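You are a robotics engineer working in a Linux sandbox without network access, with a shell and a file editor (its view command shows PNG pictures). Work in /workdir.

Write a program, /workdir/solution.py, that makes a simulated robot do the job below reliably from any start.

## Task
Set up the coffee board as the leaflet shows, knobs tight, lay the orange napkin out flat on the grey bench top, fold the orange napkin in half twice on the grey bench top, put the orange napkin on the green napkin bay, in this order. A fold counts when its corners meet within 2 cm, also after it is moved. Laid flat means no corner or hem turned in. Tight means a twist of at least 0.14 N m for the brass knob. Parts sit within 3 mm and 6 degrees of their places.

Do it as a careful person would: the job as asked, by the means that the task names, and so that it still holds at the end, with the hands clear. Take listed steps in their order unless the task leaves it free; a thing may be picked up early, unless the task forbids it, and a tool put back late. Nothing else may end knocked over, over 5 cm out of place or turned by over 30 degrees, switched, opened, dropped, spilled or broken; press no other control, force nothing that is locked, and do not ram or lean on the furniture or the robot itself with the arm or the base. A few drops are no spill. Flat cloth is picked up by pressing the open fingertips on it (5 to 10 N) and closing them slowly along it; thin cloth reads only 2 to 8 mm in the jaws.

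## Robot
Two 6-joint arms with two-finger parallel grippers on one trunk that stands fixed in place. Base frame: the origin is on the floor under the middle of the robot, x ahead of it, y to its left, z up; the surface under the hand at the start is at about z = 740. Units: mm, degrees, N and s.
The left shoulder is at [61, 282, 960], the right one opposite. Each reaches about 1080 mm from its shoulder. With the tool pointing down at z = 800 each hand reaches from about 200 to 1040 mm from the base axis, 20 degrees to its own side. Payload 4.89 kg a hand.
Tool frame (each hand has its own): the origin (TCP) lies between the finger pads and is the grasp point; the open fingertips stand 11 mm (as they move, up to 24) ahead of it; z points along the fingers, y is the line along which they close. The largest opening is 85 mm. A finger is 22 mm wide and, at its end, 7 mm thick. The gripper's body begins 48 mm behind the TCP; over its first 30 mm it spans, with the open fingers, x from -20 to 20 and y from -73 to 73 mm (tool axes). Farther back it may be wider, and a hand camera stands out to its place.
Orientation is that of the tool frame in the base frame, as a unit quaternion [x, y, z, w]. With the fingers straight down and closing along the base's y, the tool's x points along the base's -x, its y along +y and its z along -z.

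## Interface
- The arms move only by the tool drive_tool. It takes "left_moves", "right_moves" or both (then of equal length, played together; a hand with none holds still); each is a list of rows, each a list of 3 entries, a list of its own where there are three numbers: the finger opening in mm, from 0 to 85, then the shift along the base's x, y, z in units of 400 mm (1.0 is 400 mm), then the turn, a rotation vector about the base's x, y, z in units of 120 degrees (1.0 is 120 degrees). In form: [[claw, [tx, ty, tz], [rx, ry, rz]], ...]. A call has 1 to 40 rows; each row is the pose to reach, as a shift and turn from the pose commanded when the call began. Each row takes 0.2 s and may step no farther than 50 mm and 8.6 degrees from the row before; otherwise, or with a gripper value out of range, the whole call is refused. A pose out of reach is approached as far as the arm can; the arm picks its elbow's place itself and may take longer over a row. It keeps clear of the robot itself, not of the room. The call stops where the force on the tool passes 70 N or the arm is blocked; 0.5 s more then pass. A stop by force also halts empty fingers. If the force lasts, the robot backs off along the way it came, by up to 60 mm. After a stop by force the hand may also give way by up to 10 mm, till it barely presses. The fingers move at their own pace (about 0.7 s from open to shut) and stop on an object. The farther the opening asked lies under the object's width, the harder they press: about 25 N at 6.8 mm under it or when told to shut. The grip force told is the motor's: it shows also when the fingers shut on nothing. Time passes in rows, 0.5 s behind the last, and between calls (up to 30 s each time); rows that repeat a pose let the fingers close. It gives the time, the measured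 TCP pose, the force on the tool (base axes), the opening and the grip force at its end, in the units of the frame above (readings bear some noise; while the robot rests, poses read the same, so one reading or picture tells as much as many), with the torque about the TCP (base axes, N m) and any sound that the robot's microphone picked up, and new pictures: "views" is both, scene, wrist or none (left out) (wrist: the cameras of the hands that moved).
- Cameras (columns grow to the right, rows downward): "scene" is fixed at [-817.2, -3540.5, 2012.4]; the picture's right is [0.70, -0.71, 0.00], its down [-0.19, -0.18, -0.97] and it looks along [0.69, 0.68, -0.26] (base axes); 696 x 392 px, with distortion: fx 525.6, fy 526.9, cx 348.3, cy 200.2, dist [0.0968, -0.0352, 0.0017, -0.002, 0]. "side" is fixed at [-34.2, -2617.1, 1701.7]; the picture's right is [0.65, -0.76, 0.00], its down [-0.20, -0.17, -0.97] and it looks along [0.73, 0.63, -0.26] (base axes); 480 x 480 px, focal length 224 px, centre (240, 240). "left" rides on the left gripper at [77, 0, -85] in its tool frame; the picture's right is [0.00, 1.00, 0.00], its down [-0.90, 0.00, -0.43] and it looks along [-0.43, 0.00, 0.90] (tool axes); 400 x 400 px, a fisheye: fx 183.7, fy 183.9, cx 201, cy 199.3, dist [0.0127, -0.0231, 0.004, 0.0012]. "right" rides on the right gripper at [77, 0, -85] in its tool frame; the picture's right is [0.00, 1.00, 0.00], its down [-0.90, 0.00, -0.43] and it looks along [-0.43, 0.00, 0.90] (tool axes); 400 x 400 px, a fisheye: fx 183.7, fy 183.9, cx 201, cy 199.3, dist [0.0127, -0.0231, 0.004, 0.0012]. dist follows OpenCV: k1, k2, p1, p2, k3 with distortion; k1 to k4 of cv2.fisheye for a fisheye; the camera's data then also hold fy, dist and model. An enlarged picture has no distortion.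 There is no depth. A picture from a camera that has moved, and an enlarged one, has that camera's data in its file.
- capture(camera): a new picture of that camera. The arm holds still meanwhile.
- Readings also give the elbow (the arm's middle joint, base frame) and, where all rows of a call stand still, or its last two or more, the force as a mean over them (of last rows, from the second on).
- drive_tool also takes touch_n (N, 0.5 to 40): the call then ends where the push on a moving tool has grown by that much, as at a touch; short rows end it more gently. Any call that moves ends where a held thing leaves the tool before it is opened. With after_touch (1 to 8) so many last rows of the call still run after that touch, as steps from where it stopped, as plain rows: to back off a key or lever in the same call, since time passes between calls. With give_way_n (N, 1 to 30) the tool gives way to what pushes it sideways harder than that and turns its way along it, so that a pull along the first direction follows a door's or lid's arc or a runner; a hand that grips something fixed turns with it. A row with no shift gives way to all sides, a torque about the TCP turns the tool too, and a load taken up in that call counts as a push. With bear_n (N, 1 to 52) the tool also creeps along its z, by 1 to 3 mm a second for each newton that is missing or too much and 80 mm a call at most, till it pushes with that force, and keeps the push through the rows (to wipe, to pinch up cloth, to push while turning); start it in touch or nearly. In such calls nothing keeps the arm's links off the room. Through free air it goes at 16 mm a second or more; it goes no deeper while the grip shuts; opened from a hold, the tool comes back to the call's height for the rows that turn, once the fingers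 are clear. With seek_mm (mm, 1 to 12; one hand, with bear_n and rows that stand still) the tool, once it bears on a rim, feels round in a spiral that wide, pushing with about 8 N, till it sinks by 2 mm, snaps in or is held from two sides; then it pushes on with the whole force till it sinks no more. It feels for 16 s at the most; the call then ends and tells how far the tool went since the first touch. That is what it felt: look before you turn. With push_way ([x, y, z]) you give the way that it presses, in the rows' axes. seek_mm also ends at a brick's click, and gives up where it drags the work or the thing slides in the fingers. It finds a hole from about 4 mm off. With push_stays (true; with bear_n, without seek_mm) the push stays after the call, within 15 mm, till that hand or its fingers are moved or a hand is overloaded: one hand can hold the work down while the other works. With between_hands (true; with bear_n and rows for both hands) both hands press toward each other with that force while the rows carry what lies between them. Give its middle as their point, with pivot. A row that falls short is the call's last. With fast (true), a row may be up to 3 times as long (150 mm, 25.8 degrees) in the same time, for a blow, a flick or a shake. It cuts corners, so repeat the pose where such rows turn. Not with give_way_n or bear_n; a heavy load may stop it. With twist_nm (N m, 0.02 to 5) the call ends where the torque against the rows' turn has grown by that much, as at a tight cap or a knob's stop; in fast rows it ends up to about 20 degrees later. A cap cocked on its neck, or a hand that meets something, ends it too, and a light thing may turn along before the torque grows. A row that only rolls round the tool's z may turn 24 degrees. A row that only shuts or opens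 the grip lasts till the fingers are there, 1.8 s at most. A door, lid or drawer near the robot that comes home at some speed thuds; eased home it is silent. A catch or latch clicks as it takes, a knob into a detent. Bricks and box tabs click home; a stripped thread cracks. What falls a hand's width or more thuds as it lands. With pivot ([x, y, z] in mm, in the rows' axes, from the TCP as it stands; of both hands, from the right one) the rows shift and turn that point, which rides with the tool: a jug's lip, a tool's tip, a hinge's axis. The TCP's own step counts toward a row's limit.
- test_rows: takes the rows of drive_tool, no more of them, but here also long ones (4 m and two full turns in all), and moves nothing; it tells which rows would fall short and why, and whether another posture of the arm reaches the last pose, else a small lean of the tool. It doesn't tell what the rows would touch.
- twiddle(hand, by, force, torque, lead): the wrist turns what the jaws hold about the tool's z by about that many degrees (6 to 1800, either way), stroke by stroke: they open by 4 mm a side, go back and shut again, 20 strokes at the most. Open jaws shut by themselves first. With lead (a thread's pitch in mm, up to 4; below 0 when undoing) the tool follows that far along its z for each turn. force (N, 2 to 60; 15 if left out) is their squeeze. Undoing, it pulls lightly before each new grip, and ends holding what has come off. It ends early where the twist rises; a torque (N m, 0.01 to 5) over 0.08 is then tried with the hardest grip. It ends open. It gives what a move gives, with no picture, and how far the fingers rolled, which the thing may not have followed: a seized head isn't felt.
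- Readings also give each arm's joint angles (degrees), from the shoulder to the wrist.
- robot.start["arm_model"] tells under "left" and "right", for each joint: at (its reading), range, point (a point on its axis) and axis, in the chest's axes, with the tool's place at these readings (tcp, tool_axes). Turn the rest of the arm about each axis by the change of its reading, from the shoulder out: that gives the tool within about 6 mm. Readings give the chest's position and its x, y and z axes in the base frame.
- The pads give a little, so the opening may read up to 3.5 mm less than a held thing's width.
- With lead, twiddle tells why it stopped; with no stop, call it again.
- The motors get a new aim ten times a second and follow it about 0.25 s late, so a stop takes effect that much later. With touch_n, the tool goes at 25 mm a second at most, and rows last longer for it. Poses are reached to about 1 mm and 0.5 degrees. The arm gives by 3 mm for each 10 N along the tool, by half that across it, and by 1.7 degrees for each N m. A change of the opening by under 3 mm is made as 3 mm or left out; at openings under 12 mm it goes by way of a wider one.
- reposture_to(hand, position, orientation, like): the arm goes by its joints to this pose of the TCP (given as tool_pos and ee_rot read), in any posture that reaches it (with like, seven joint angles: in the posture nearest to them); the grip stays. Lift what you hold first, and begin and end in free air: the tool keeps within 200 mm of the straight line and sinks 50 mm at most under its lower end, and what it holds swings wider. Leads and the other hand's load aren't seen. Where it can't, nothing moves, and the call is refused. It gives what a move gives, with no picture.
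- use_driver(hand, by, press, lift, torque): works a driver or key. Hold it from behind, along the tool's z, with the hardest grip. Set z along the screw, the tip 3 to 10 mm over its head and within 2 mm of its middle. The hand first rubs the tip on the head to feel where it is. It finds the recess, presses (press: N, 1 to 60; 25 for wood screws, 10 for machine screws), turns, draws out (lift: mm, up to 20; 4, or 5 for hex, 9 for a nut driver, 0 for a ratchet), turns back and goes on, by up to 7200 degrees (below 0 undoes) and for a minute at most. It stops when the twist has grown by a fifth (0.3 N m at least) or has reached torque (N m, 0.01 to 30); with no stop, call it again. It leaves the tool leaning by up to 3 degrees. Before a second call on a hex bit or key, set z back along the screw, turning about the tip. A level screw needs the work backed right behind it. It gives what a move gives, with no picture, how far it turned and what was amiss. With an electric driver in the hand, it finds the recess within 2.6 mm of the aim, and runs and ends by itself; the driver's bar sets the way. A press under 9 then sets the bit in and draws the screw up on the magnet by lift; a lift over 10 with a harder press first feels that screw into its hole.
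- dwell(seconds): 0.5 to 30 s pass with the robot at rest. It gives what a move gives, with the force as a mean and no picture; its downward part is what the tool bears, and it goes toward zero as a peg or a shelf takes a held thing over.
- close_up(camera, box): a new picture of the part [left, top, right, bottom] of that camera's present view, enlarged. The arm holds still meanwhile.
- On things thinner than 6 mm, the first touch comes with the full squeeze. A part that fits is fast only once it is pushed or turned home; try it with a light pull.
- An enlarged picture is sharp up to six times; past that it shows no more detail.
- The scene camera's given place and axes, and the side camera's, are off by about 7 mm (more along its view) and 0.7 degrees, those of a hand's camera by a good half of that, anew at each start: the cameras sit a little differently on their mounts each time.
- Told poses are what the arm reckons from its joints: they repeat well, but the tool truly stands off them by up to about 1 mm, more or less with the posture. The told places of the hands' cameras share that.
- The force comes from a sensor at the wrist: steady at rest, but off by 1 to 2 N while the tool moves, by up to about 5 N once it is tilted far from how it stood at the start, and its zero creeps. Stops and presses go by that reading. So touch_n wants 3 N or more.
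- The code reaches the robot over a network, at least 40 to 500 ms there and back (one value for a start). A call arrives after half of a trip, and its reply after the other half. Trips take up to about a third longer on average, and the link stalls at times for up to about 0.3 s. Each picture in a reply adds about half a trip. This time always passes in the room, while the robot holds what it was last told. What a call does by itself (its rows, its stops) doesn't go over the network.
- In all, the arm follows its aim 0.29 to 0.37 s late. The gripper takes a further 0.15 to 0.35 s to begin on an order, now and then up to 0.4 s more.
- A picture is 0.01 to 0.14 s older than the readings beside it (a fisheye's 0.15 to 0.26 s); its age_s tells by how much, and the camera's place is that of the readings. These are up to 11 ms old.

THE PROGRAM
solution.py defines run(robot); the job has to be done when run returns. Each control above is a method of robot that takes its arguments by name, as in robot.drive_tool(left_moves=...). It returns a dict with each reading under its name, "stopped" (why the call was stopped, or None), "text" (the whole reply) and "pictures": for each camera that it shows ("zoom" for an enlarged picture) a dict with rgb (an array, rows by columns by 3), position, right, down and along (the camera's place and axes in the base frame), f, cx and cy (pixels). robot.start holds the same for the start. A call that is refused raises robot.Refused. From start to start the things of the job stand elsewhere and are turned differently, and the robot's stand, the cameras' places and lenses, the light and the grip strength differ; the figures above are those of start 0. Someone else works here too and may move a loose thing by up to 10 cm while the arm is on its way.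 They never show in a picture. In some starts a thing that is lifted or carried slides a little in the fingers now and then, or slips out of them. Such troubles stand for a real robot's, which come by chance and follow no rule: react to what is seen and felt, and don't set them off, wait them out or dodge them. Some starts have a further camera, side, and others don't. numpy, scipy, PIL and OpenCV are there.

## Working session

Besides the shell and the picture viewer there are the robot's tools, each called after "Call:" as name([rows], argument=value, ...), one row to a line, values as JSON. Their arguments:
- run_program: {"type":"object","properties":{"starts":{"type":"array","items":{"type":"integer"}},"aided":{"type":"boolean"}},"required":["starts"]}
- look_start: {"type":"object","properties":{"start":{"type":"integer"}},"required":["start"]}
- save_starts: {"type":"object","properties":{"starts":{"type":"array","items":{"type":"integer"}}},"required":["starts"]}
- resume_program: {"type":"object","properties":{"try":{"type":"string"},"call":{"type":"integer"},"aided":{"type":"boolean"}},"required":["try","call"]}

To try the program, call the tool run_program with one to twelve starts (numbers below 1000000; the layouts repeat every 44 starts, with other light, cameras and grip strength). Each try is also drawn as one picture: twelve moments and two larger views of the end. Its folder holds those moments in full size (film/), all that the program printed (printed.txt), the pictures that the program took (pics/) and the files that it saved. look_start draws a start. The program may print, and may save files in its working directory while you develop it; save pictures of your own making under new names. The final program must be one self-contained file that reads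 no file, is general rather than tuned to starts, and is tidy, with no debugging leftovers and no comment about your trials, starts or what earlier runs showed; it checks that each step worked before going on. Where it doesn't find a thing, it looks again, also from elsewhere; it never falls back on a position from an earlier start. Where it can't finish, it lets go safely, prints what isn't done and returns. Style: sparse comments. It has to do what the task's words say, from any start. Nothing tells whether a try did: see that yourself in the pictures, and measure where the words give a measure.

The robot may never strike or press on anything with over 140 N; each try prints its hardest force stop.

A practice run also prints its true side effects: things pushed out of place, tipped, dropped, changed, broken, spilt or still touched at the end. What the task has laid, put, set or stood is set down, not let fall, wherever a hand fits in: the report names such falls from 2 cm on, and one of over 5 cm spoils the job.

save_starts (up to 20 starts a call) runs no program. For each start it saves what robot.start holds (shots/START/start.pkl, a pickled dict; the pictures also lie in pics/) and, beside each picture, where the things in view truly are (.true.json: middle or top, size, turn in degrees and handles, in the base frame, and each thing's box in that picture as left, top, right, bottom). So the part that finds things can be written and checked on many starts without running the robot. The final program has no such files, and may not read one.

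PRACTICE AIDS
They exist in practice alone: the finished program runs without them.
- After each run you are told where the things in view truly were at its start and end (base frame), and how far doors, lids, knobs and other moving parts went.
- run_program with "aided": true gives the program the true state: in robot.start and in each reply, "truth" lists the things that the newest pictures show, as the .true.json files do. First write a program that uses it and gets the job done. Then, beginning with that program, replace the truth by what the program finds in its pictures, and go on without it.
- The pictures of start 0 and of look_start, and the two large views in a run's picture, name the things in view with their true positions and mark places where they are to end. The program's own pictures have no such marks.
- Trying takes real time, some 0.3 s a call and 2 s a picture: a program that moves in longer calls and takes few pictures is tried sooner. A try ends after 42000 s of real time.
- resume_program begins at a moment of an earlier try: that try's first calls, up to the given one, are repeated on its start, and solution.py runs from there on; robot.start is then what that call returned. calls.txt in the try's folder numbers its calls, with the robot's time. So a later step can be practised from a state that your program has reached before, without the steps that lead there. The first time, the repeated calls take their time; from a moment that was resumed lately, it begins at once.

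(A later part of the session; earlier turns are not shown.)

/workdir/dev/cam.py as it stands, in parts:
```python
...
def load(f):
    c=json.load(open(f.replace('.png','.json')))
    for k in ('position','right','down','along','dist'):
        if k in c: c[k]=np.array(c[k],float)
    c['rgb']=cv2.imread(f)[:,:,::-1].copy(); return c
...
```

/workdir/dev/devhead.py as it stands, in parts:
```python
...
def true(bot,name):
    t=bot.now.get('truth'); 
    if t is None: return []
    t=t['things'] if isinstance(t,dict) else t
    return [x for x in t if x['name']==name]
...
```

View /workdir/dev/m.png

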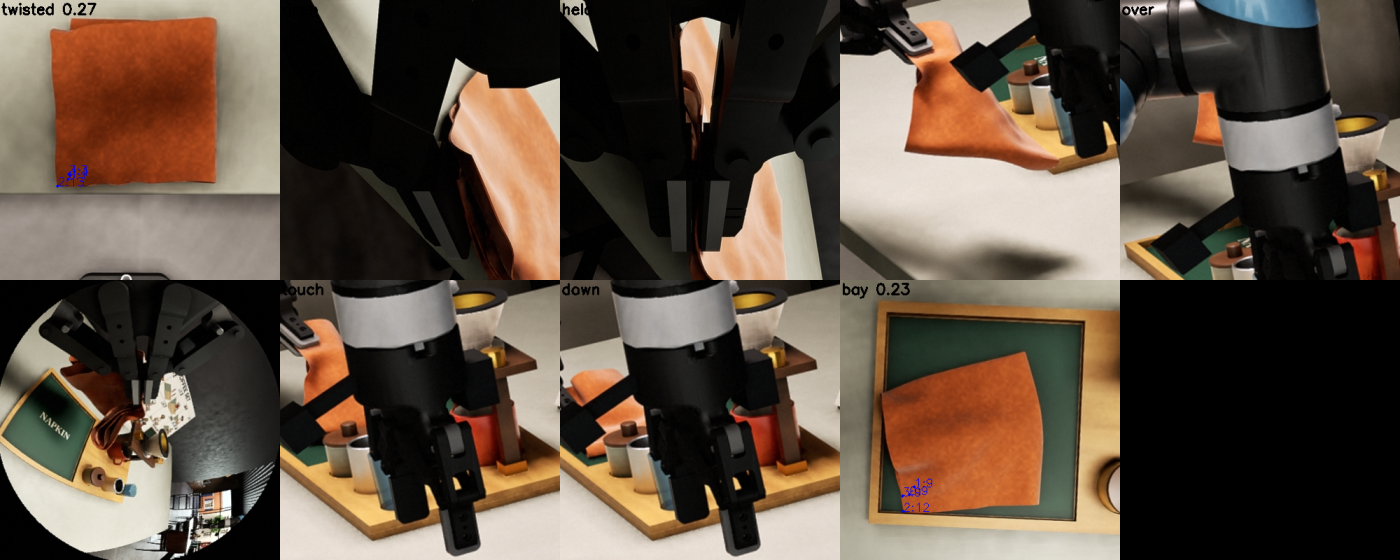

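```bash
cd /workdir
python3 - <<'E'
import json,glob,numpy as np
for n in range(44):
    f=glob.glob(f'shots/{n}/*.true.json')+glob.glob(f'shots/{n}/*/*.true.json')
    d={}
    for x in f:
        t=json.load(open(x)); t=t['things'] if isinstance(t,dict) else t
        for k in t: d.setdefault(k['name'],[]).append(k)
    bt=d['grey bench top'][0]
    if n==0: print(bt); print(d['orange napkin'][0])
    c=bt.get('top',bt.get('centre')); s=bt['size']; X=c[0]-s[1]/2 if s[0]>s[1] else c[0]-s[0]/2
    P=np.unique(np.array([k['centre'] for k in d.get('stand post',[])]).round(),axis=0); by=d['coffee board'][0]['centre']; h=P.mean(0) if len(P) else [0,0]
    nz=d['orange napkin'][0]
    print(n,'X',int(X),'y',int(c[1]-max(s[:2])/2),bt.get('yaw'),'brd',int(by[0]-X),int(by[1]),'hold',int(h[0]-X),int(h[1]),int(h[1]-by[1]),'nap',[int(v) for v in nz['size'][:2]],end=' | ' if n%2==0 else '\n')
E
cat src/d_things.py | sed -n 1,200p | cut -c1-170
```

```text
{'name': 'grey bench top', 'top': [830.0, 50.0, 740.0], 'size': [1290.0, 710.0], 'yaw': -90.0}
{'name': 'orange napkin', 'centre': [670.0, -99.0, 757.0], 'corners': [[547.0, -65.0, 741.0], [615.0, -229.0, 751.0], [760.0, -74.0, 752.0], [773.0, -19.0, 746.0]], 'top_z': 793.0, 'own_corners': [[773.0, -19.0, 746.0], [762.0, -67.0, 742.0], [583.0, -179.0, 741.0], [547.0, -65.0, 741.0]], 'lies_open': 0.35, 'box': [87, 266, 109, 279]}
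# ---------------------------------------------------------------- the things

class Kind:
    """A kind of thing: its edges, coloured spots, solids (x, y, half x, half y, rounding, top) and grip."""

    def __init__(self, name, edges, spots, solids, period=0, grip=None):
        self.name, self.edges, self.period = name, edges, period
        self.spots = {tone: np.array(points, float) for tone, points in spots.items()}
        self.solids = np.array(solids, float)
        self.width, self.depth, self.sides = grip or (None, None, None)
        self.height = self.solids[:, 5].max()
        self.radius = (norm(np.abs(self.solids[:, :2]) + self.solids[:, 2:4]) + self.solids[:, 4]).max()
        self.points = np.concatenate([edge(400 * (way(a) + UP))[::3, 0] for edge in edges for a in (40, 160, 280)])
        half = self.solids[0, 2:4]
        self.discs = (dots(np.linspace(-1, 1, 3) * (half[0] - half[1]), (0,), 0), half[1] * 2 ** 0.5) if half.any() \
            else ([(0, 0, 0)], self.radius)
        corners = way(np.arange(22.5, 360, 45))[:, :2]
        self.shell = np.array([at(solid[:2] + np.sign(c) * solid[2:4] + 1.08 * solid[4] * c, z)
                               for solid in self.solids for c in corners for z in (0, solid[5])])

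    def hull(self, place, margin=0.0):
        """The modelled edges in the world, spread sideways by a margin."""
        return (place.world(self.points)[:, None] + ring(np.zeros(3), margin, 4 if margin else 1)).reshape(-1, 3)


def pot(name, outer, height, foot, spots, depth):
    edges = [rim(outer, height), rim(outer - 3, height), flank(foot, 2, outer, height - 2), rim(foot, 0, wall=1)]
    return Kind(name, edges, spots, [(0, 0, 0, 0, outer, height)], grip=(2 * outer, depth, None))


def page(s, t):
    """A point of the leaning leaflet, from its lower right corner."""
    return np.array([s, t * np.sin(np.radians(30)), 0.8 + t * np.cos(np.radians(30))])


SOCKETS = [(35, 48), (150, 48)]
WELLS = {"mug": (92.5, 48, 30), "sugar pot": (32, -58, 24), "milk pot": (96, -58, 22), "glass": (158, -58, 19)}
BAY = np.array([-98.0, 0.0, 8.0])

BOARD = Kind("board",
             [*oblong((195, 100), 16), bar((-9, -88, 16), (-9, 88, 16)),
              *[rim(r, 16, (x, y)) for x, y, r in WELLS.values()],
              *[edge for socket in SOCKETS for edge in oblong((10.4, 10.4), 27, socket)]],
             {"green": dots((-165, -98, -30), (-65, 65), 8), "wood": dots((5, 65, 125, 185), (-90, -10, 90), 16)},
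             [(93, 0, 102, 100, 0, 16), (-191, 0, 4, 100, 0, 16), (-98, 95, 90, 5, 0, 16), (-98, -95, 90, 5, 0, 16),
              *[(x, y, 10.4, 10.4, 0, 27) for x, y in SOCKETS]], 360)
LEAFLET = Kind("leaflet",
               [*[bar(page(-151.7, t), page(-17.2, t)) for t in (0, 10.7, 80)],
                *[bar(page(s, 12), page(s, 78)) for s in (0, -17.2, -88.4, -151.7)]],
               {"green": [page(s, t) for s in (-140, -100) for t in (23, 68)] + [page(-268, 54)],
                "pale": [page(s, t) for s in (-7, -162, -310) for t in (25, 75)]},
               [(-210, 110 + t / 2, 210, 110 - t / 2, 0, (t + 18) * 1.74) for t in range(0, 150, 15)], 360)
HOLDER = Kind("post holder", oblong((50, 25), 24, foot=0),
              {"wood": dots((-43, 0, 43), (-18, 18), 24), "plain": dots((-66, 66), (0,), 24) + [(0, 38, 24), (0, -38, 0)]},
              [(0, 0, 50, 25, 0, 24)], 180, (50, 6, (0,)))
STUD = [flank(2.9, 121, 2.9, 128), rim(2, 130)]
POST = Kind("post", [*oblong((7, 7), 110, foot=0), flank(2.9, 113, 2.9, 127), rim(2, 130)],
            {"dark": [(0, 0, z) for z in (30, 45, 60, 75, 90, 105)], "brass": [(0, 0, z) for z in (114, 120, 126)]},
            [(0, 0, 7, 7, 0, 110), (0, 0, 0, 0, 3, 130)], 90, (14, 78, (0, 90)))
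BRIDGE = Kind("bridge", [*oblong((70, 34), 10), rim(23.2, 10), rim(3.8, 10, (57.5, 0)), rim(3.8, 10, (-57.5, 0))],
              {"brown": dots((-62, -35, 35, 62), (-24, 24), 10), "plain": dots((-8, 8), (0,), 5)},
              [(0, 0, 70, 34, 0, 10)], 180, (68, 1.5, (0,)))
KNOB = Kind("knob", [rim(10.6, 15.5), rim(10.8, 0, wall=1), flank(10.8, 1, 10.8, 13)],
            {"brass": ring(12 * UP, 5, 6), "plain": ring(8 * UP, 20, 6)}, [(0, 0, 0, 0, 11, 17)], 0, (21.5, 3, None))
HANDLE = [np.array(p, float) for p in ((0, -31, 51), (0, -42, 50), (0, -45.7, 44), (0, -45.7, 23))]
MUG = Kind("mug", [rim(29, 60), rim(26, 60), flank(29, 2, 29, 58), rim(29, 0, wall=1),
                   tube(*HANDLE[:2], 2.8), tube(*HANDLE[2:], 2.8)],
           {"red": np.r_[ring(60 * UP, 27.5, 8), dots((0,), (-34, -37, -40, -43, -45), 50)], "plain": ring(60 * UP, 12, 4)},
           [(0, 0, 0, 0, 29, 60), (0, -38, 0, 9, 3, 52)], 360, (58, 38, (35, 45, 60, 90, 120, 135, 145)))
DRIPPER = Kind("dripper", [rim(37, 62), rim(34, 62), flank(24.5, 34, 35.4, 60), rim(29, 11.5, wall=1)],
               {"pale": np.r_[ring(62 * UP, 35.5, 8), ring(62 * UP, 20, 4)]}, [(0, 0, 0, 0, 37, 62)], 0, (73.5, 48, None))
FILTER = Kind("filter", [rim(38, 44.8), rim(27.4, 44.8), rim(38, 42, wall=1)],
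              {"black": ring(45 * UP, 33, 8), "brass": ring(45 * UP, 17, 6)}, [(0, 0, 0, 0, 38, 45)], 0, (76, 36, None))
LID = Kind("lid", [rim(23.9, 10.2), rim(23.9, 6.6, wall=1), flank(7, 12, 7, 22)],
           {"brown": np.r_[ring(10 * UP, 17, 8), [(0, 0, 15)]], "plain": ring(8 * UP, 34, 6)},
           [(0, 0, 0, 0, 24, 11), (0, 0, 0, 0, 7, 24)], 0, (14, 13, None))
SUGAR = pot("sugar pot", 23, 40, 23, {"dim": ring(40 * UP, 12, 6), "plain": ring(40 * UP, 21.5, 8)}, 14)
MILK = pot("milk pot", 21, 55, 21, {"black": ring(55 * UP, 14, 8), "plain": ring(55 * UP, 19.5, 8)}, 28)
GLASS = pot("glass", 21, 62, 18, {"blue": np.r_[ring(62 * UP, 19.5, 8), ring(45 * UP, 9, 4)]}, 36)
COUNTS = {BOARD: 1, LEAFLET: 1, HOLDER: 1, BRIDGE: 1, FILTER: 1, MUG: 1, GLASS: 1, DRIPPER: 1, LID: 1, MILK: 1, SUGAR: 1,
          KNOB: 2, POST: 2}


class Chart:
    """One picture laid out on the bench's level, for sweeping a model over it."""

    def __init__(self, view, grid):
        self.view, self.grid = view, grid
        points = grid.points(BENCH)
        self.seen = view.shows(points).astype(np.float32)
        self.tones = view.tones(points)
        slopes = [ndimage.gaussian_filter(self.tones * [1, 0.8, 0.8], (0.8, 0.8, 0), order=order)
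                  for order in ((1, 0, 0), (0, 1, 0))]
        across = [np.minimum(norm(slopes[0] * c + slopes[1] * s) / 0.1, 1.5) for c, s, _ in way(np.arange(4) * 45.0)]
        self.layers = {k: cv2.dilate(np.clip(across[k] - across[k - 2], 0, 1).astype(np.float32), np.ones((3, 3)))
                       * self.seen for k in range(4)}

    def layer(self, key):
        if key not in self.layers:
            self.layers[key] = likeness(self.tones, key).astype(np.float32) * self.seen
        return self.layers[key]

    def sweep(self, keys, offsets, region):
        """The mean of the layers at the offsets, for a thing standing at each cell of the region."""
        eye, total, count = self.view.eye, 0, 0
        for key, offset in zip(keys, offsets):
            scale = (eye[2] - BENCH) / (eye[2] - offset[2])
            row, column = self.grid.cells(eye[:2] + (region.low + offset[:2] - eye[:2]) * scale)
            step = scale * region.pitch / self.grid.pitch
            matrix = np.array([[step, 0, column], [0, step, row]])
            value, seen = [cv2.warpAffine(image, matrix, region.shape[::-1], flags=cv2.WARP_INVERSE_MAP)
                           for image in (self.layer(key), self.seen)]
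            total, count = total + value, count + seen
        return total / np.maximum(count, 0.7 * len(offsets))

    def search(self, kind, region, z=BENCH, yaws=None, most=4):
        """The likeliest places of a thing of this kind, best first."""
        yaws = np.arange(0, kind.period or 1, 15.0) if yaws is None else yaws
        narrow = max(region.shape) * region.pitch < 100
        eye = self.view.eye - region.place(np.array(region.shape) / 2, 0) if narrow else np.array([0, 0.01, 1e4])
        scores = []
        for yaw in yaws:
            place = Place(z * UP, yaw)
            pairs = place.world(np.concatenate([edge(place.local(eye)) for edge in kind.edges]))
            pairs = pairs[::len(pairs) // 50 + 1]
            flat = (pairs - eye) / (eye[2] - pairs[..., 2:])
            turns = np.round(heading((flat[:, 1] - flat[:, 0]).T) / 45 + 2).astype(int) % 4
            score = 0.1 + self.sweep(turns, pairs[:, 0], region)
            for tone, points in kind.spots.items():
                score = score * (0.1 + 0.9 * self.sweep([tone] * len(points), place.world(points), region))
            scores.append(cv2.GaussianBlur(score, (3, 3), 0))
        best = np.max(scores, 0)
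        peaks = np.argwhere(best >= ndimage.maximum_filter(best, int(24 / region.pitch) | 1))
        peaks = sorted(map(tuple, peaks), key=lambda cell: -best[cell])[:most]
        return [(best[cell], Place(region.place(cell, z), yaws[np.argmax([s[cell] for s in scores])])) for cell in peaks]


def colouring(kind, place, view):
    """How well the worst of the thing's colours shows."""
    shares = []
    for tone, points in kind.spots.items():
        points = place.world(points)
        seen = view.shows(points)
        shares.append((likeness(view.tones(points), tone) * seen).sum() / max(seen.sum(), 0.5 * len(seen)))
    return min(shares)

Traceback (most recent call last):
  File "<stdin>", line 13, in <module>
KeyError: 'size'
```

```bash
cd /workdir && cat src/g_board.py; cat dev/s1.py
```

```text
# ---------------------------------------------------------------- handling rigid parts

def clearing(kind):
    """The opening with which the fingers pass the thing."""
    return min(85.0, kind.width + 14)


def holds(hand, kind):
    return hand.claw < kind.width and abs(hand.width - kind.width + 1.0) < 3.5


def tool(hand):
    return Place(hand.pos, hand.rot)


def grip_point(kind, place, turn):
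    inset = min(15.0, (kind.height - kind.depth) / 2)
    pos = place.world((kind.depth + inset) * UP) - frame(*turn).apply((tip(kind.width) - inset) * UP)
    lean = np.radians(abs(turn[1]))
    return at(pos, max(pos[2], BENCH + 1.5 + tip(kind.width) * np.cos(lean) + 11 * np.sin(lean)))


def grips(scene, hand, thing, place, tilts=(0,), spare=12):
    """The ways in which the hand can hold the thing at this place, as (cost, side, turn)."""
    kind, ways = thing.kind, []
    for side, flip, tilt in itertools.product(kind.sides or range(0, 180, 15), (0, 180), tilts):
        turn = (wrap(place.yaw + side + flip), tilt)
        pos = grip_point(kind, place, turn)
        if hand.reaches(pos, turn, spare) and hand.reaches(pos + 70 * UP, turn, 1):
            cost = scene.crowding(body(hand, pos, turn, clearing(kind)), [thing])
            if cost < np.inf:
                ways.append((cost + abs(tilt) / 150 + (turn[0] / 600) ** 2, side + flip, turn))
    return ways


def pairing(kind, takes, puts):
    """The cheapest way to take and put with one grip, as (cost, turn to take, turn to put)."""
    pairs = [(take[0] + put[0], take[2], put[2]) for take in takes for put in puts
             if take[2][1] == put[2][1] and (not kind.period or abs(wrap(take[1] - put[1], kind.period)) < 1)]
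    return min(pairs, default=(np.inf,))


def free_spots(scene, thing, hand, yaw):
    """Bare spots of the bench where the hand could stand the thing, the near and roomy first."""
    spots = Grid((scene.front + 50, -300), (900, 760), 20).points(BENCH).reshape(-1, 3)
    room = scene.room_for(thing, spots, yaw)
    order = np.argsort(norm(spots - thing.place.pos) / 25 - np.minimum(room, 50))
    return [spots[k] for k in order if room[k] > 6 and hand.reaches(spots[k] + 100 * UP, (0, 0), 30)]


def route(scene, thing, goal):
    """The grips, hand and place for the next leg; a thing beyond one hand's reach goes by a free spot on the bench."""
    kind, hands, tilts = thing.kind, scene.bot.hands, (0, 15, -15, 30, -30, 42, -42)
    puts = {hand: grips(scene, hand, thing, goal, spare=25) for hand in hands}
    options = [(*pairing(kind, grips(scene, hand, thing, thing.place), puts[hand]), hand, goal) for hand in hands]
    for hand in hands if min(option[0] for option in options) > 1.6 else ():
        takes = grips(scene, hand, thing, thing.place, tilts)
        leaning, tried = {take[2][1] for take in sorted(takes)[:8]}, []
        if takes and kind is not KNOB:
            cost, *turns = pairing(kind, takes, grips(scene, hand, thing, goal, tilts[1:5], 25))
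            options.append((cost + 1.0, *turns, hand, goal))
        for spot in free_spots(scene, thing, hand, goal.yaw) if takes else ():
            rest = Place(spot, goal.yaw)
            if len(tried) < 5 and all(norm(spot - other) > 35 for other in tried):
                onward = min(pairing(kind, grips(scene, last, thing, rest, spare=25), puts[last])[0] for last in hands)
                if onward < np.inf:
                    cost, *turns = pairing(kind, takes, grips(scene, hand, thing, rest, leaning))
                    options.append((cost + onward + (2.5 if kind is POST else 0.6), *turns, hand, rest))
                    tried.append(spot)
    best = min(options, key=lambda option: option[0])
    if best[0] == np.inf:
        raise Lost(f"neither hand can get at the {kind.name}")
    return best[1:]


def lower(hand, goal, turn, step=5.0, touch=5.0):
    """Down to the goal, ending early at a touch; tells how much of the way is left."""
    reply = hand.go((goal, turn), step=step, touch_n=touch)
    if "left the tool" in (reply["stopped"] or ""):
        raise Trouble("the held thing slipped out")
    return hand.pos[2] - goal[2]


def refind(scene, thing):
    """Searches for a thing that is no longer where it was."""
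    log('refind', thing.kind.name)  #dev
    scene.things.remove(thing)
    known = list(scene.things)
    find_all(scene, [thing.kind], thing.place.pos)
    found = [other for other in scene.all(thing.kind) if other not in known]
    scene.things = known + [thing]
    if not found:
        raise Lost(f"the {thing.kind.name} is not to be found upright on the bench")
    thing.place = found[0].place


def take(scene, hand, thing, turn):
    """Looks at the thing from just above, grips and lifts it; False where it has to be planned anew."""
    kind = thing.kind
    pos, rise = grip_point(kind, thing.place, turn), kind.height - kind.depth + 32
    travel(scene, hand, pos + rise * UP, turn, 85)
    place = pinpoint(hand, kind, thing.place, 8, True)
    if place is None:
        refind(scene, thing)
        return False
    log(' seen', kind.name, place.pos, 'moved', place.pos - thing.place.pos, versus(scene.bot, kind.name, place))  #dev
    turned = wrap(place.yaw - thing.place.yaw) if kind.period else 0.0
    moved, thing.place = norm(place.pos - thing.place.pos), place
    if moved > 4 or abs(turned) > 8:
        return False
    turn = (turn[0] + turned, turn[1])
    pos = grip_point(kind, place, turn)
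    guarded(hand.go((pos + (rise - 22) * UP, turn, clearing(kind)), (None,), (None,)))
    if lower(hand, pos, turn) < 2.5:
        hand.grip(max(kind.width - 8, 0))
    log(' gripped', kind.name, hand.width, hand.pos - pos, hand.force, scene.bot.now[hand.name + '_grasp_force'])  #dev
    if not holds(hand, kind):
        withdraw(hand, kind)
        return False
    thing.held = tool(hand).inverse() * place
    thing.held.pos[1] = 0
    thing.gripped = thing.held
    guarded(hand.go((hand.pos + 28 * UP,), step=10))
    return True


def withdraw(hand, kind):
    hand.grip(clearing(kind))
    guarded(hand.go((hand.pos + (kind.height - kind.depth + 32) * UP,), (None, None, 85), (None,), (None,), step=20))


def check_hold(hand, thing):
    """Measures how the thing sits in the fingers now, for it may have slid down in them."""
    kind, first, last = thing.kind, tool(hand) * thing.gripped, tool(hand) * thing.held
    if not holds(hand, kind):
        raise Trouble(f"the {kind.name} slipped out")
    view = close_up(hand, np.r_[kind.hull(last, 6), kind.hull(last) - 12 * UP])
    starts = [Place(first.pos - by * UP, first.rot) for by in range(0, 16, 3)] + [last]
    places = [fit(kind.edges, start, [view], [1, 0.5, 1.2, 1.2, 1.5, 3 * (kind is MUG)], (2, 1.2, 0.7, 0.5), tool(hand))
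              for start in starts]
    thing.place = max(places, key=lambda place: support(kind.edges, place, view) - norm(place.pos - last.pos) / 150)
    keep('held_' + kind.name.replace(' ', '_'), view, (thing.place.pos, thing.place.rot.as_quat()))  #dev
    log(' held', kind.name, hand.width, 'change', thing.place.pos - first.pos, (thing.place.rot * first.rot.inv()).as_rotvec(degrees=True), support(kind.edges, thing.place, view), versus(hand.bot, kind.name, thing.place))  #dev
    thing.held = tool(hand).inverse() * thing.place


def aim(thing, goal, yaw):
    """The tool pose, near this yaw, that brings the held thing level onto the goal."""
    axis = thing.held.rot.apply(UP)
    tilt = np.degrees(np.arctan2(-axis[0], -axis[2]))
    if thing.kind.period:
        yaw += wrap(goal.yaw - Place(np.zeros(3), frame(yaw, tilt) * thing.held.rot).yaw, thing.kind.period)
    return goal.pos - frame(yaw, tilt).apply(thing.held.pos), (yaw, tilt)


def hover(scene, hand, thing, goal, yaw, height):
    pos, turn = aim(thing, goal, yaw)
    travel(scene, hand, pos + height * UP, turn, load=thing)
    check_hold(hand, thing)


def descend(hand, thing, goal, entry):
    """Lets the held thing down until it bears; tells how far above the goal it then stands."""
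    pos, turn = aim(thing, goal, hand.turn[0])
    hand.go((at(pos, hand.pos[2]), turn))
    if lower(hand, pos + (entry + 5) * UP, turn) < 2:
        for _ in range(3):
            if entry and norm((hand.pos - pos)[:2]) > 0.35:
                hand.shift(at(pos - hand.pos, 0), 2)
        lower(hand, pos - 5 * UP, turn, 1.5, 4)
    if hand.pos[2] - pos[2] > 2:
        check_hold(hand, thing)
    thing.place = tool(hand) * thing.held
    log(' down', thing.kind.name, thing.place.pos - goal.pos, hand.force, bool(hand.bot.now['stopped']))  #dev
    return thing.place.pos[2] - goal.pos[2]


def set_down(scene, hand, thing, rest, yaw):
    """Stands the held thing on a bare spot of the bench."""
    for _ in range(4):
        hover(scene, hand, thing, rest, yaw, 40)
        scene.note_cloth(picture(hand))
        if scene.room_for(thing, rest.pos, rest.yaw) > 0:
            if descend(hand, thing, rest, 0) < 3:
                thing.place = Place(at(thing.place.pos, BENCH), thing.place.yaw)
                return withdraw(hand, thing.kind)
            scene.cloth = np.r_[scene.cloth, [rest.pos]]
        rest, yaw = next_spot(scene, hand, thing), hand.turn[0]
    raise Lost(f"there is no bare spot for the {thing.kind.name}")


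def next_spot(scene, hand, thing):
    for spot in free_spots(scene, thing, hand, thing.place.yaw):
        rest = Place(spot, thing.place.yaw)
        pos, turn = aim(thing, rest, hand.turn[0])
        if hand.reaches(pos, turn) and scene.crowding(body(hand, pos, turn, clearing(thing.kind)), [thing]) < 1:
            return rest
    raise Lost(f"there is no bare spot for the {thing.kind.name}")


def check_board(scene, hand):
    """Where the board lies as seen from the hand's present pose."""
    board = scene.one(BOARD)
    view = close_up(hand, board.place.world(dots((-15, 200), (-105, 105), 16)))
    place = fit(BOARD.edges, board.place, [view], doubt(BOARD, 2, 1, 1, 0.2), (5, 3, 2, 1.2, 0.8, 0.5))
    keep('board', view, (place.pos, place.rot.as_quat()))  #dev
    log(' board', place.pos - board.place.pos, place.yaw - board.place.yaw, place.lean, support(BOARD.edges, place, view))  #dev
    if support(BOARD.edges, place, view) < 0.35:
        return None
    place = Place(at(place.pos, BENCH), place.yaw)
    if norm(place.pos - board.place.pos) > 1.5:
        scene.move_board(place)
    return place


def offset_of(hand, edges, place):
    """How far a part that is to take another stands off its place on the board."""
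    points = place.world(np.concatenate([edge(place.local(hand.pos)) for edge in edges])[:, 0])
    view = close_up(hand, points[:, None] + ring(np.zeros(3), 12, 4))
    starts = [Place(place.pos + shift, place.rot) for shift in (np.zeros(3), *ring(np.zeros(3), 1.8, 6))]
    found = max((fit(edges, start, [view], [1.5, 1.5, 0, 0, 0, 0], (1.5, 1, 0.7, 0.5)) for start in starts),
                key=lambda found: support(edges, found, view) - norm(found.pos - place.pos) / 40)
    keep('guide', view, (found.pos, found.rot.as_quat()))  #dev
    log(' guide', found.pos - place.pos, support(edges, found, view))  #dev
    return (found.pos - place.pos) * (support(edges, found, view) > 0.5)


def insert(scene, hand, thing, seat, yaw, entry, guide):
    """Carries the held thing over its seat and works it home; tells whether it went in."""
    for nudge in ((0, 0, 0), (0, 0, 0), (1, 1, 0), (-1, -1, 0)):
        hover(scene, hand, thing, scene.one(BOARD).place * seat, yaw, entry + 32)
        board, yaw = check_board(scene, hand), hand.turn[0]
        if board is None:
            return False
        goal = board * Place(seat.pos + nudge, seat.rot)
        if guide is not None:
            goal.pos += offset_of(hand, STUD if guide.kind is POST else guide.kind.edges, board * guide.seat)
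        left = descend(hand, thing, goal, entry)
        if left < max(2, min(entry - 3, 12)):
            return True
        if thing.kind is KNOB:
            # It may have caught the thread, and would then pull the post out.
            guarded(hand.go((None, (yaw + 60, hand.turn[1]))))
        else:
            reply = hand.shift([0, 0, 0], 2, bear_n=9, seek_mm=3.5, push_way=[0, 0, -1])
            check_hold(hand, thing)
            log(' seek', thing.place.pos[2] - goal.pos[2], reply['stopped'], hand.force)  #dev
            if thing.place.pos[2] - goal.pos[2] < max(2, min(entry - 3, 12)):
                return True
    return False


def screw_down(hand):
    """Turns a knob that sits on its stud until it is tight."""
    for _ in range(7):
        reply = hand.bot.call("twiddle", hand=hand.name, by=1800, force=20, torque=0.2, lead=1.0)
        hand.claw, hand.turn[0] = hand.width, heading(hand.rot.apply([-1, 0, 0]))
        log(' twiddle', reply['stopped'], reply.get('fingers rolled'), hand.pos, reply.get('sound'))  #dev
        said = reply["stopped"] or ""
        twist = re.search(r"about (\d+\.\d+) N m", said)
        if "torque asked for" in said or twist and float(twist[1]) > 0.165:
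            return
        if "nothing" in said:
            raise Trouble("the knob came off its stud")
    print("Not confirmed: one knob did not reach the full twist.")


def sits_right(scene, hand, thing, goal):
    """Looks at a part that has been let go, if need be from two more sides."""
    kind = thing.kind
    thing.place = goal
    for swing in (0, 70, -140):
        if swing:
            turn = (hand.turn[0] + swing, 0)
            travel(scene, hand, within_reach(hand, goal.pos + (kind.height + 70) * UP, turn), turn, 85)
        place = pinpoint(hand, kind, goal, 5, True)
        if place is not None:
            log(' after', kind.name, place.pos - goal.pos, wrap(place.yaw - goal.yaw, kind.period or 1), versus(scene.bot, kind.name, goal))  #dev
            thing.place = place
            if norm(place.pos - goal.pos) < 2.6 and abs(wrap(place.yaw - goal.yaw, kind.period or 1)) < 5:
                return True
    return False


def install(scene, thing, seat, entry, guide=None, final=None):
    """Brings one part to its seat on the board; entry is how deep it goes in, guide the part that takes it."""
    kind = thing.kind
    for _ in range(10):
        goal = scene.one(BOARD).place * seat
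        taking, putting, hand, rest = route(scene, thing, goal)
        log('route', kind.name, hand.name, np.array(taking), np.array(putting), 'relay' if rest is not goal else '', rest.pos)  #dev
        try:
            park(scene, hand.other)
            if not take(scene, hand, thing, taking):
                continue
            if rest is not goal:
                set_down(scene, hand, thing, rest, putting[0])
            elif not insert(scene, hand, thing, seat, putting[0], entry, guide):
                set_down(scene, hand, thing, next_spot(scene, hand, thing), hand.turn[0])
                recheck_board(scene, hand)
            else:
                if kind is KNOB:
                    screw_down(hand)
                withdraw(hand, kind)
                board = check_board(scene, hand) or scene.one(BOARD).place
                if sits_right(scene, hand, thing, board * (final or seat)) or kind is KNOB:
                    thing.seat = final or seat
                    return
        except Trouble as trouble:
            log(' trouble', trouble, hand.width, hand.pos, [x for x in true(scene.bot, {v: k for k, v in _NM.items()}[kind.name])])  #dev
            make_safe(scene, hand, thing)
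    raise Lost(f"the {kind.name} could not be put in its place")


def make_safe(scene, hand, thing):
    """After a mishap: stands down what the hand still holds, and gets the hand clear."""
    hand.turn[0] = heading(hand.rot.apply([0, 1, 0])) - 90
    if thing.held is not None and holds(hand, thing.kind):
        thing.place = tool(hand) * thing.held
        set_down(scene, hand, thing, next_spot(scene, hand, thing), hand.turn[0])
    else:
        if hand.claw < thing.kind.width:
            thing.place = Place(at(hand.pos, thing.place.pos[2]), thing.place.yaw)
        withdraw(hand, thing.kind)


def recheck_board(scene, hand):
    """Finds the board anew, and moves its parts along with it."""
    board = scene.one(BOARD)
    look_over(scene, hand, board.place.pos - [60, 0, 0])
    chart = Chart(picture(hand), Grid.around(board.place.pos, 380, 2.0))
    _, guess = chart.search(BOARD, Grid.around(board.place.pos, 120, 3.0), yaws=board.place.yaw + np.arange(-12, 13, 3.0))[0]
    scene.move_board(pinpoint(hand, BOARD, guess, 10, True) or board.place)


def set_up_board(scene):
    """The leaflet's steps: posts, mug, bridge, knobs, dripper, filter, the three pots, the lid."""
    def seat(xy, z):
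        return Place(at(xy, z))

    posts = sorted(scene.all(POST), key=lambda post: -post.place.pos[1])
    for post, socket in zip(posts, SOCKETS):
        install(scene, post, seat(socket, 8), 19)
    install(scene, scene.one(MUG), seat(WELLS["mug"], 8), 8)
    install(scene, scene.one(BRIDGE), seat(WELLS["mug"], 118), 20)
    for knob, post, socket in zip(scene.all(KNOB), posts, SOCKETS):
        install(scene, knob, seat(socket, 134.4), 4, post, seat(socket, 128))
    install(scene, scene.one(DRIPPER), seat(WELLS["mug"], 116.5), 12, scene.one(BRIDGE))
    install(scene, scene.one(FILTER), seat(WELLS["mug"], 136), 42)
    for kind in (SUGAR, MILK, GLASS):
        install(scene, scene.one(kind), seat(WELLS[kind.name], 8), 8)
    install(scene, scene.one(LID), seat(WELLS["sugar pot"], 41.7), 7, scene.one(SUGAR))


import traceback
def run(robot):
    b=Bot(robot); sc=Scene(b)
    try:
        survey(sc)
        log('front',sc.fronts,'t',b.now['time'])
        _pickle.dump([(t.kind.name,t.place.pos,t.place.yaw) for t in sc.things],open('things.pkl','wb'))
        set_up_board(sc)
        log('BOARD DONE',b.now['time'])
        _pickle.dump(dict(things=[(t.kind.name,t.place.pos,t.place.yaw) for t in sc.things],fronts=sc.fronts,cloth=sc.cloth,hands=[(h.mount,h.white) for h in b.hands]),open('state.pkl','wb'))
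        log('STATE',repr(dict(things=[(t.kind.name,t.place.pos.round(2).tolist(),round(float(t.place.yaw),2)) for t in sc.things],fronts=[float(sc.front)],hands=[(h.mount.round(3).tolist(),h.white.tolist()) for h in b.hands])))
    except Exception as e: log('TROUBLE',traceback.format_exc())
```

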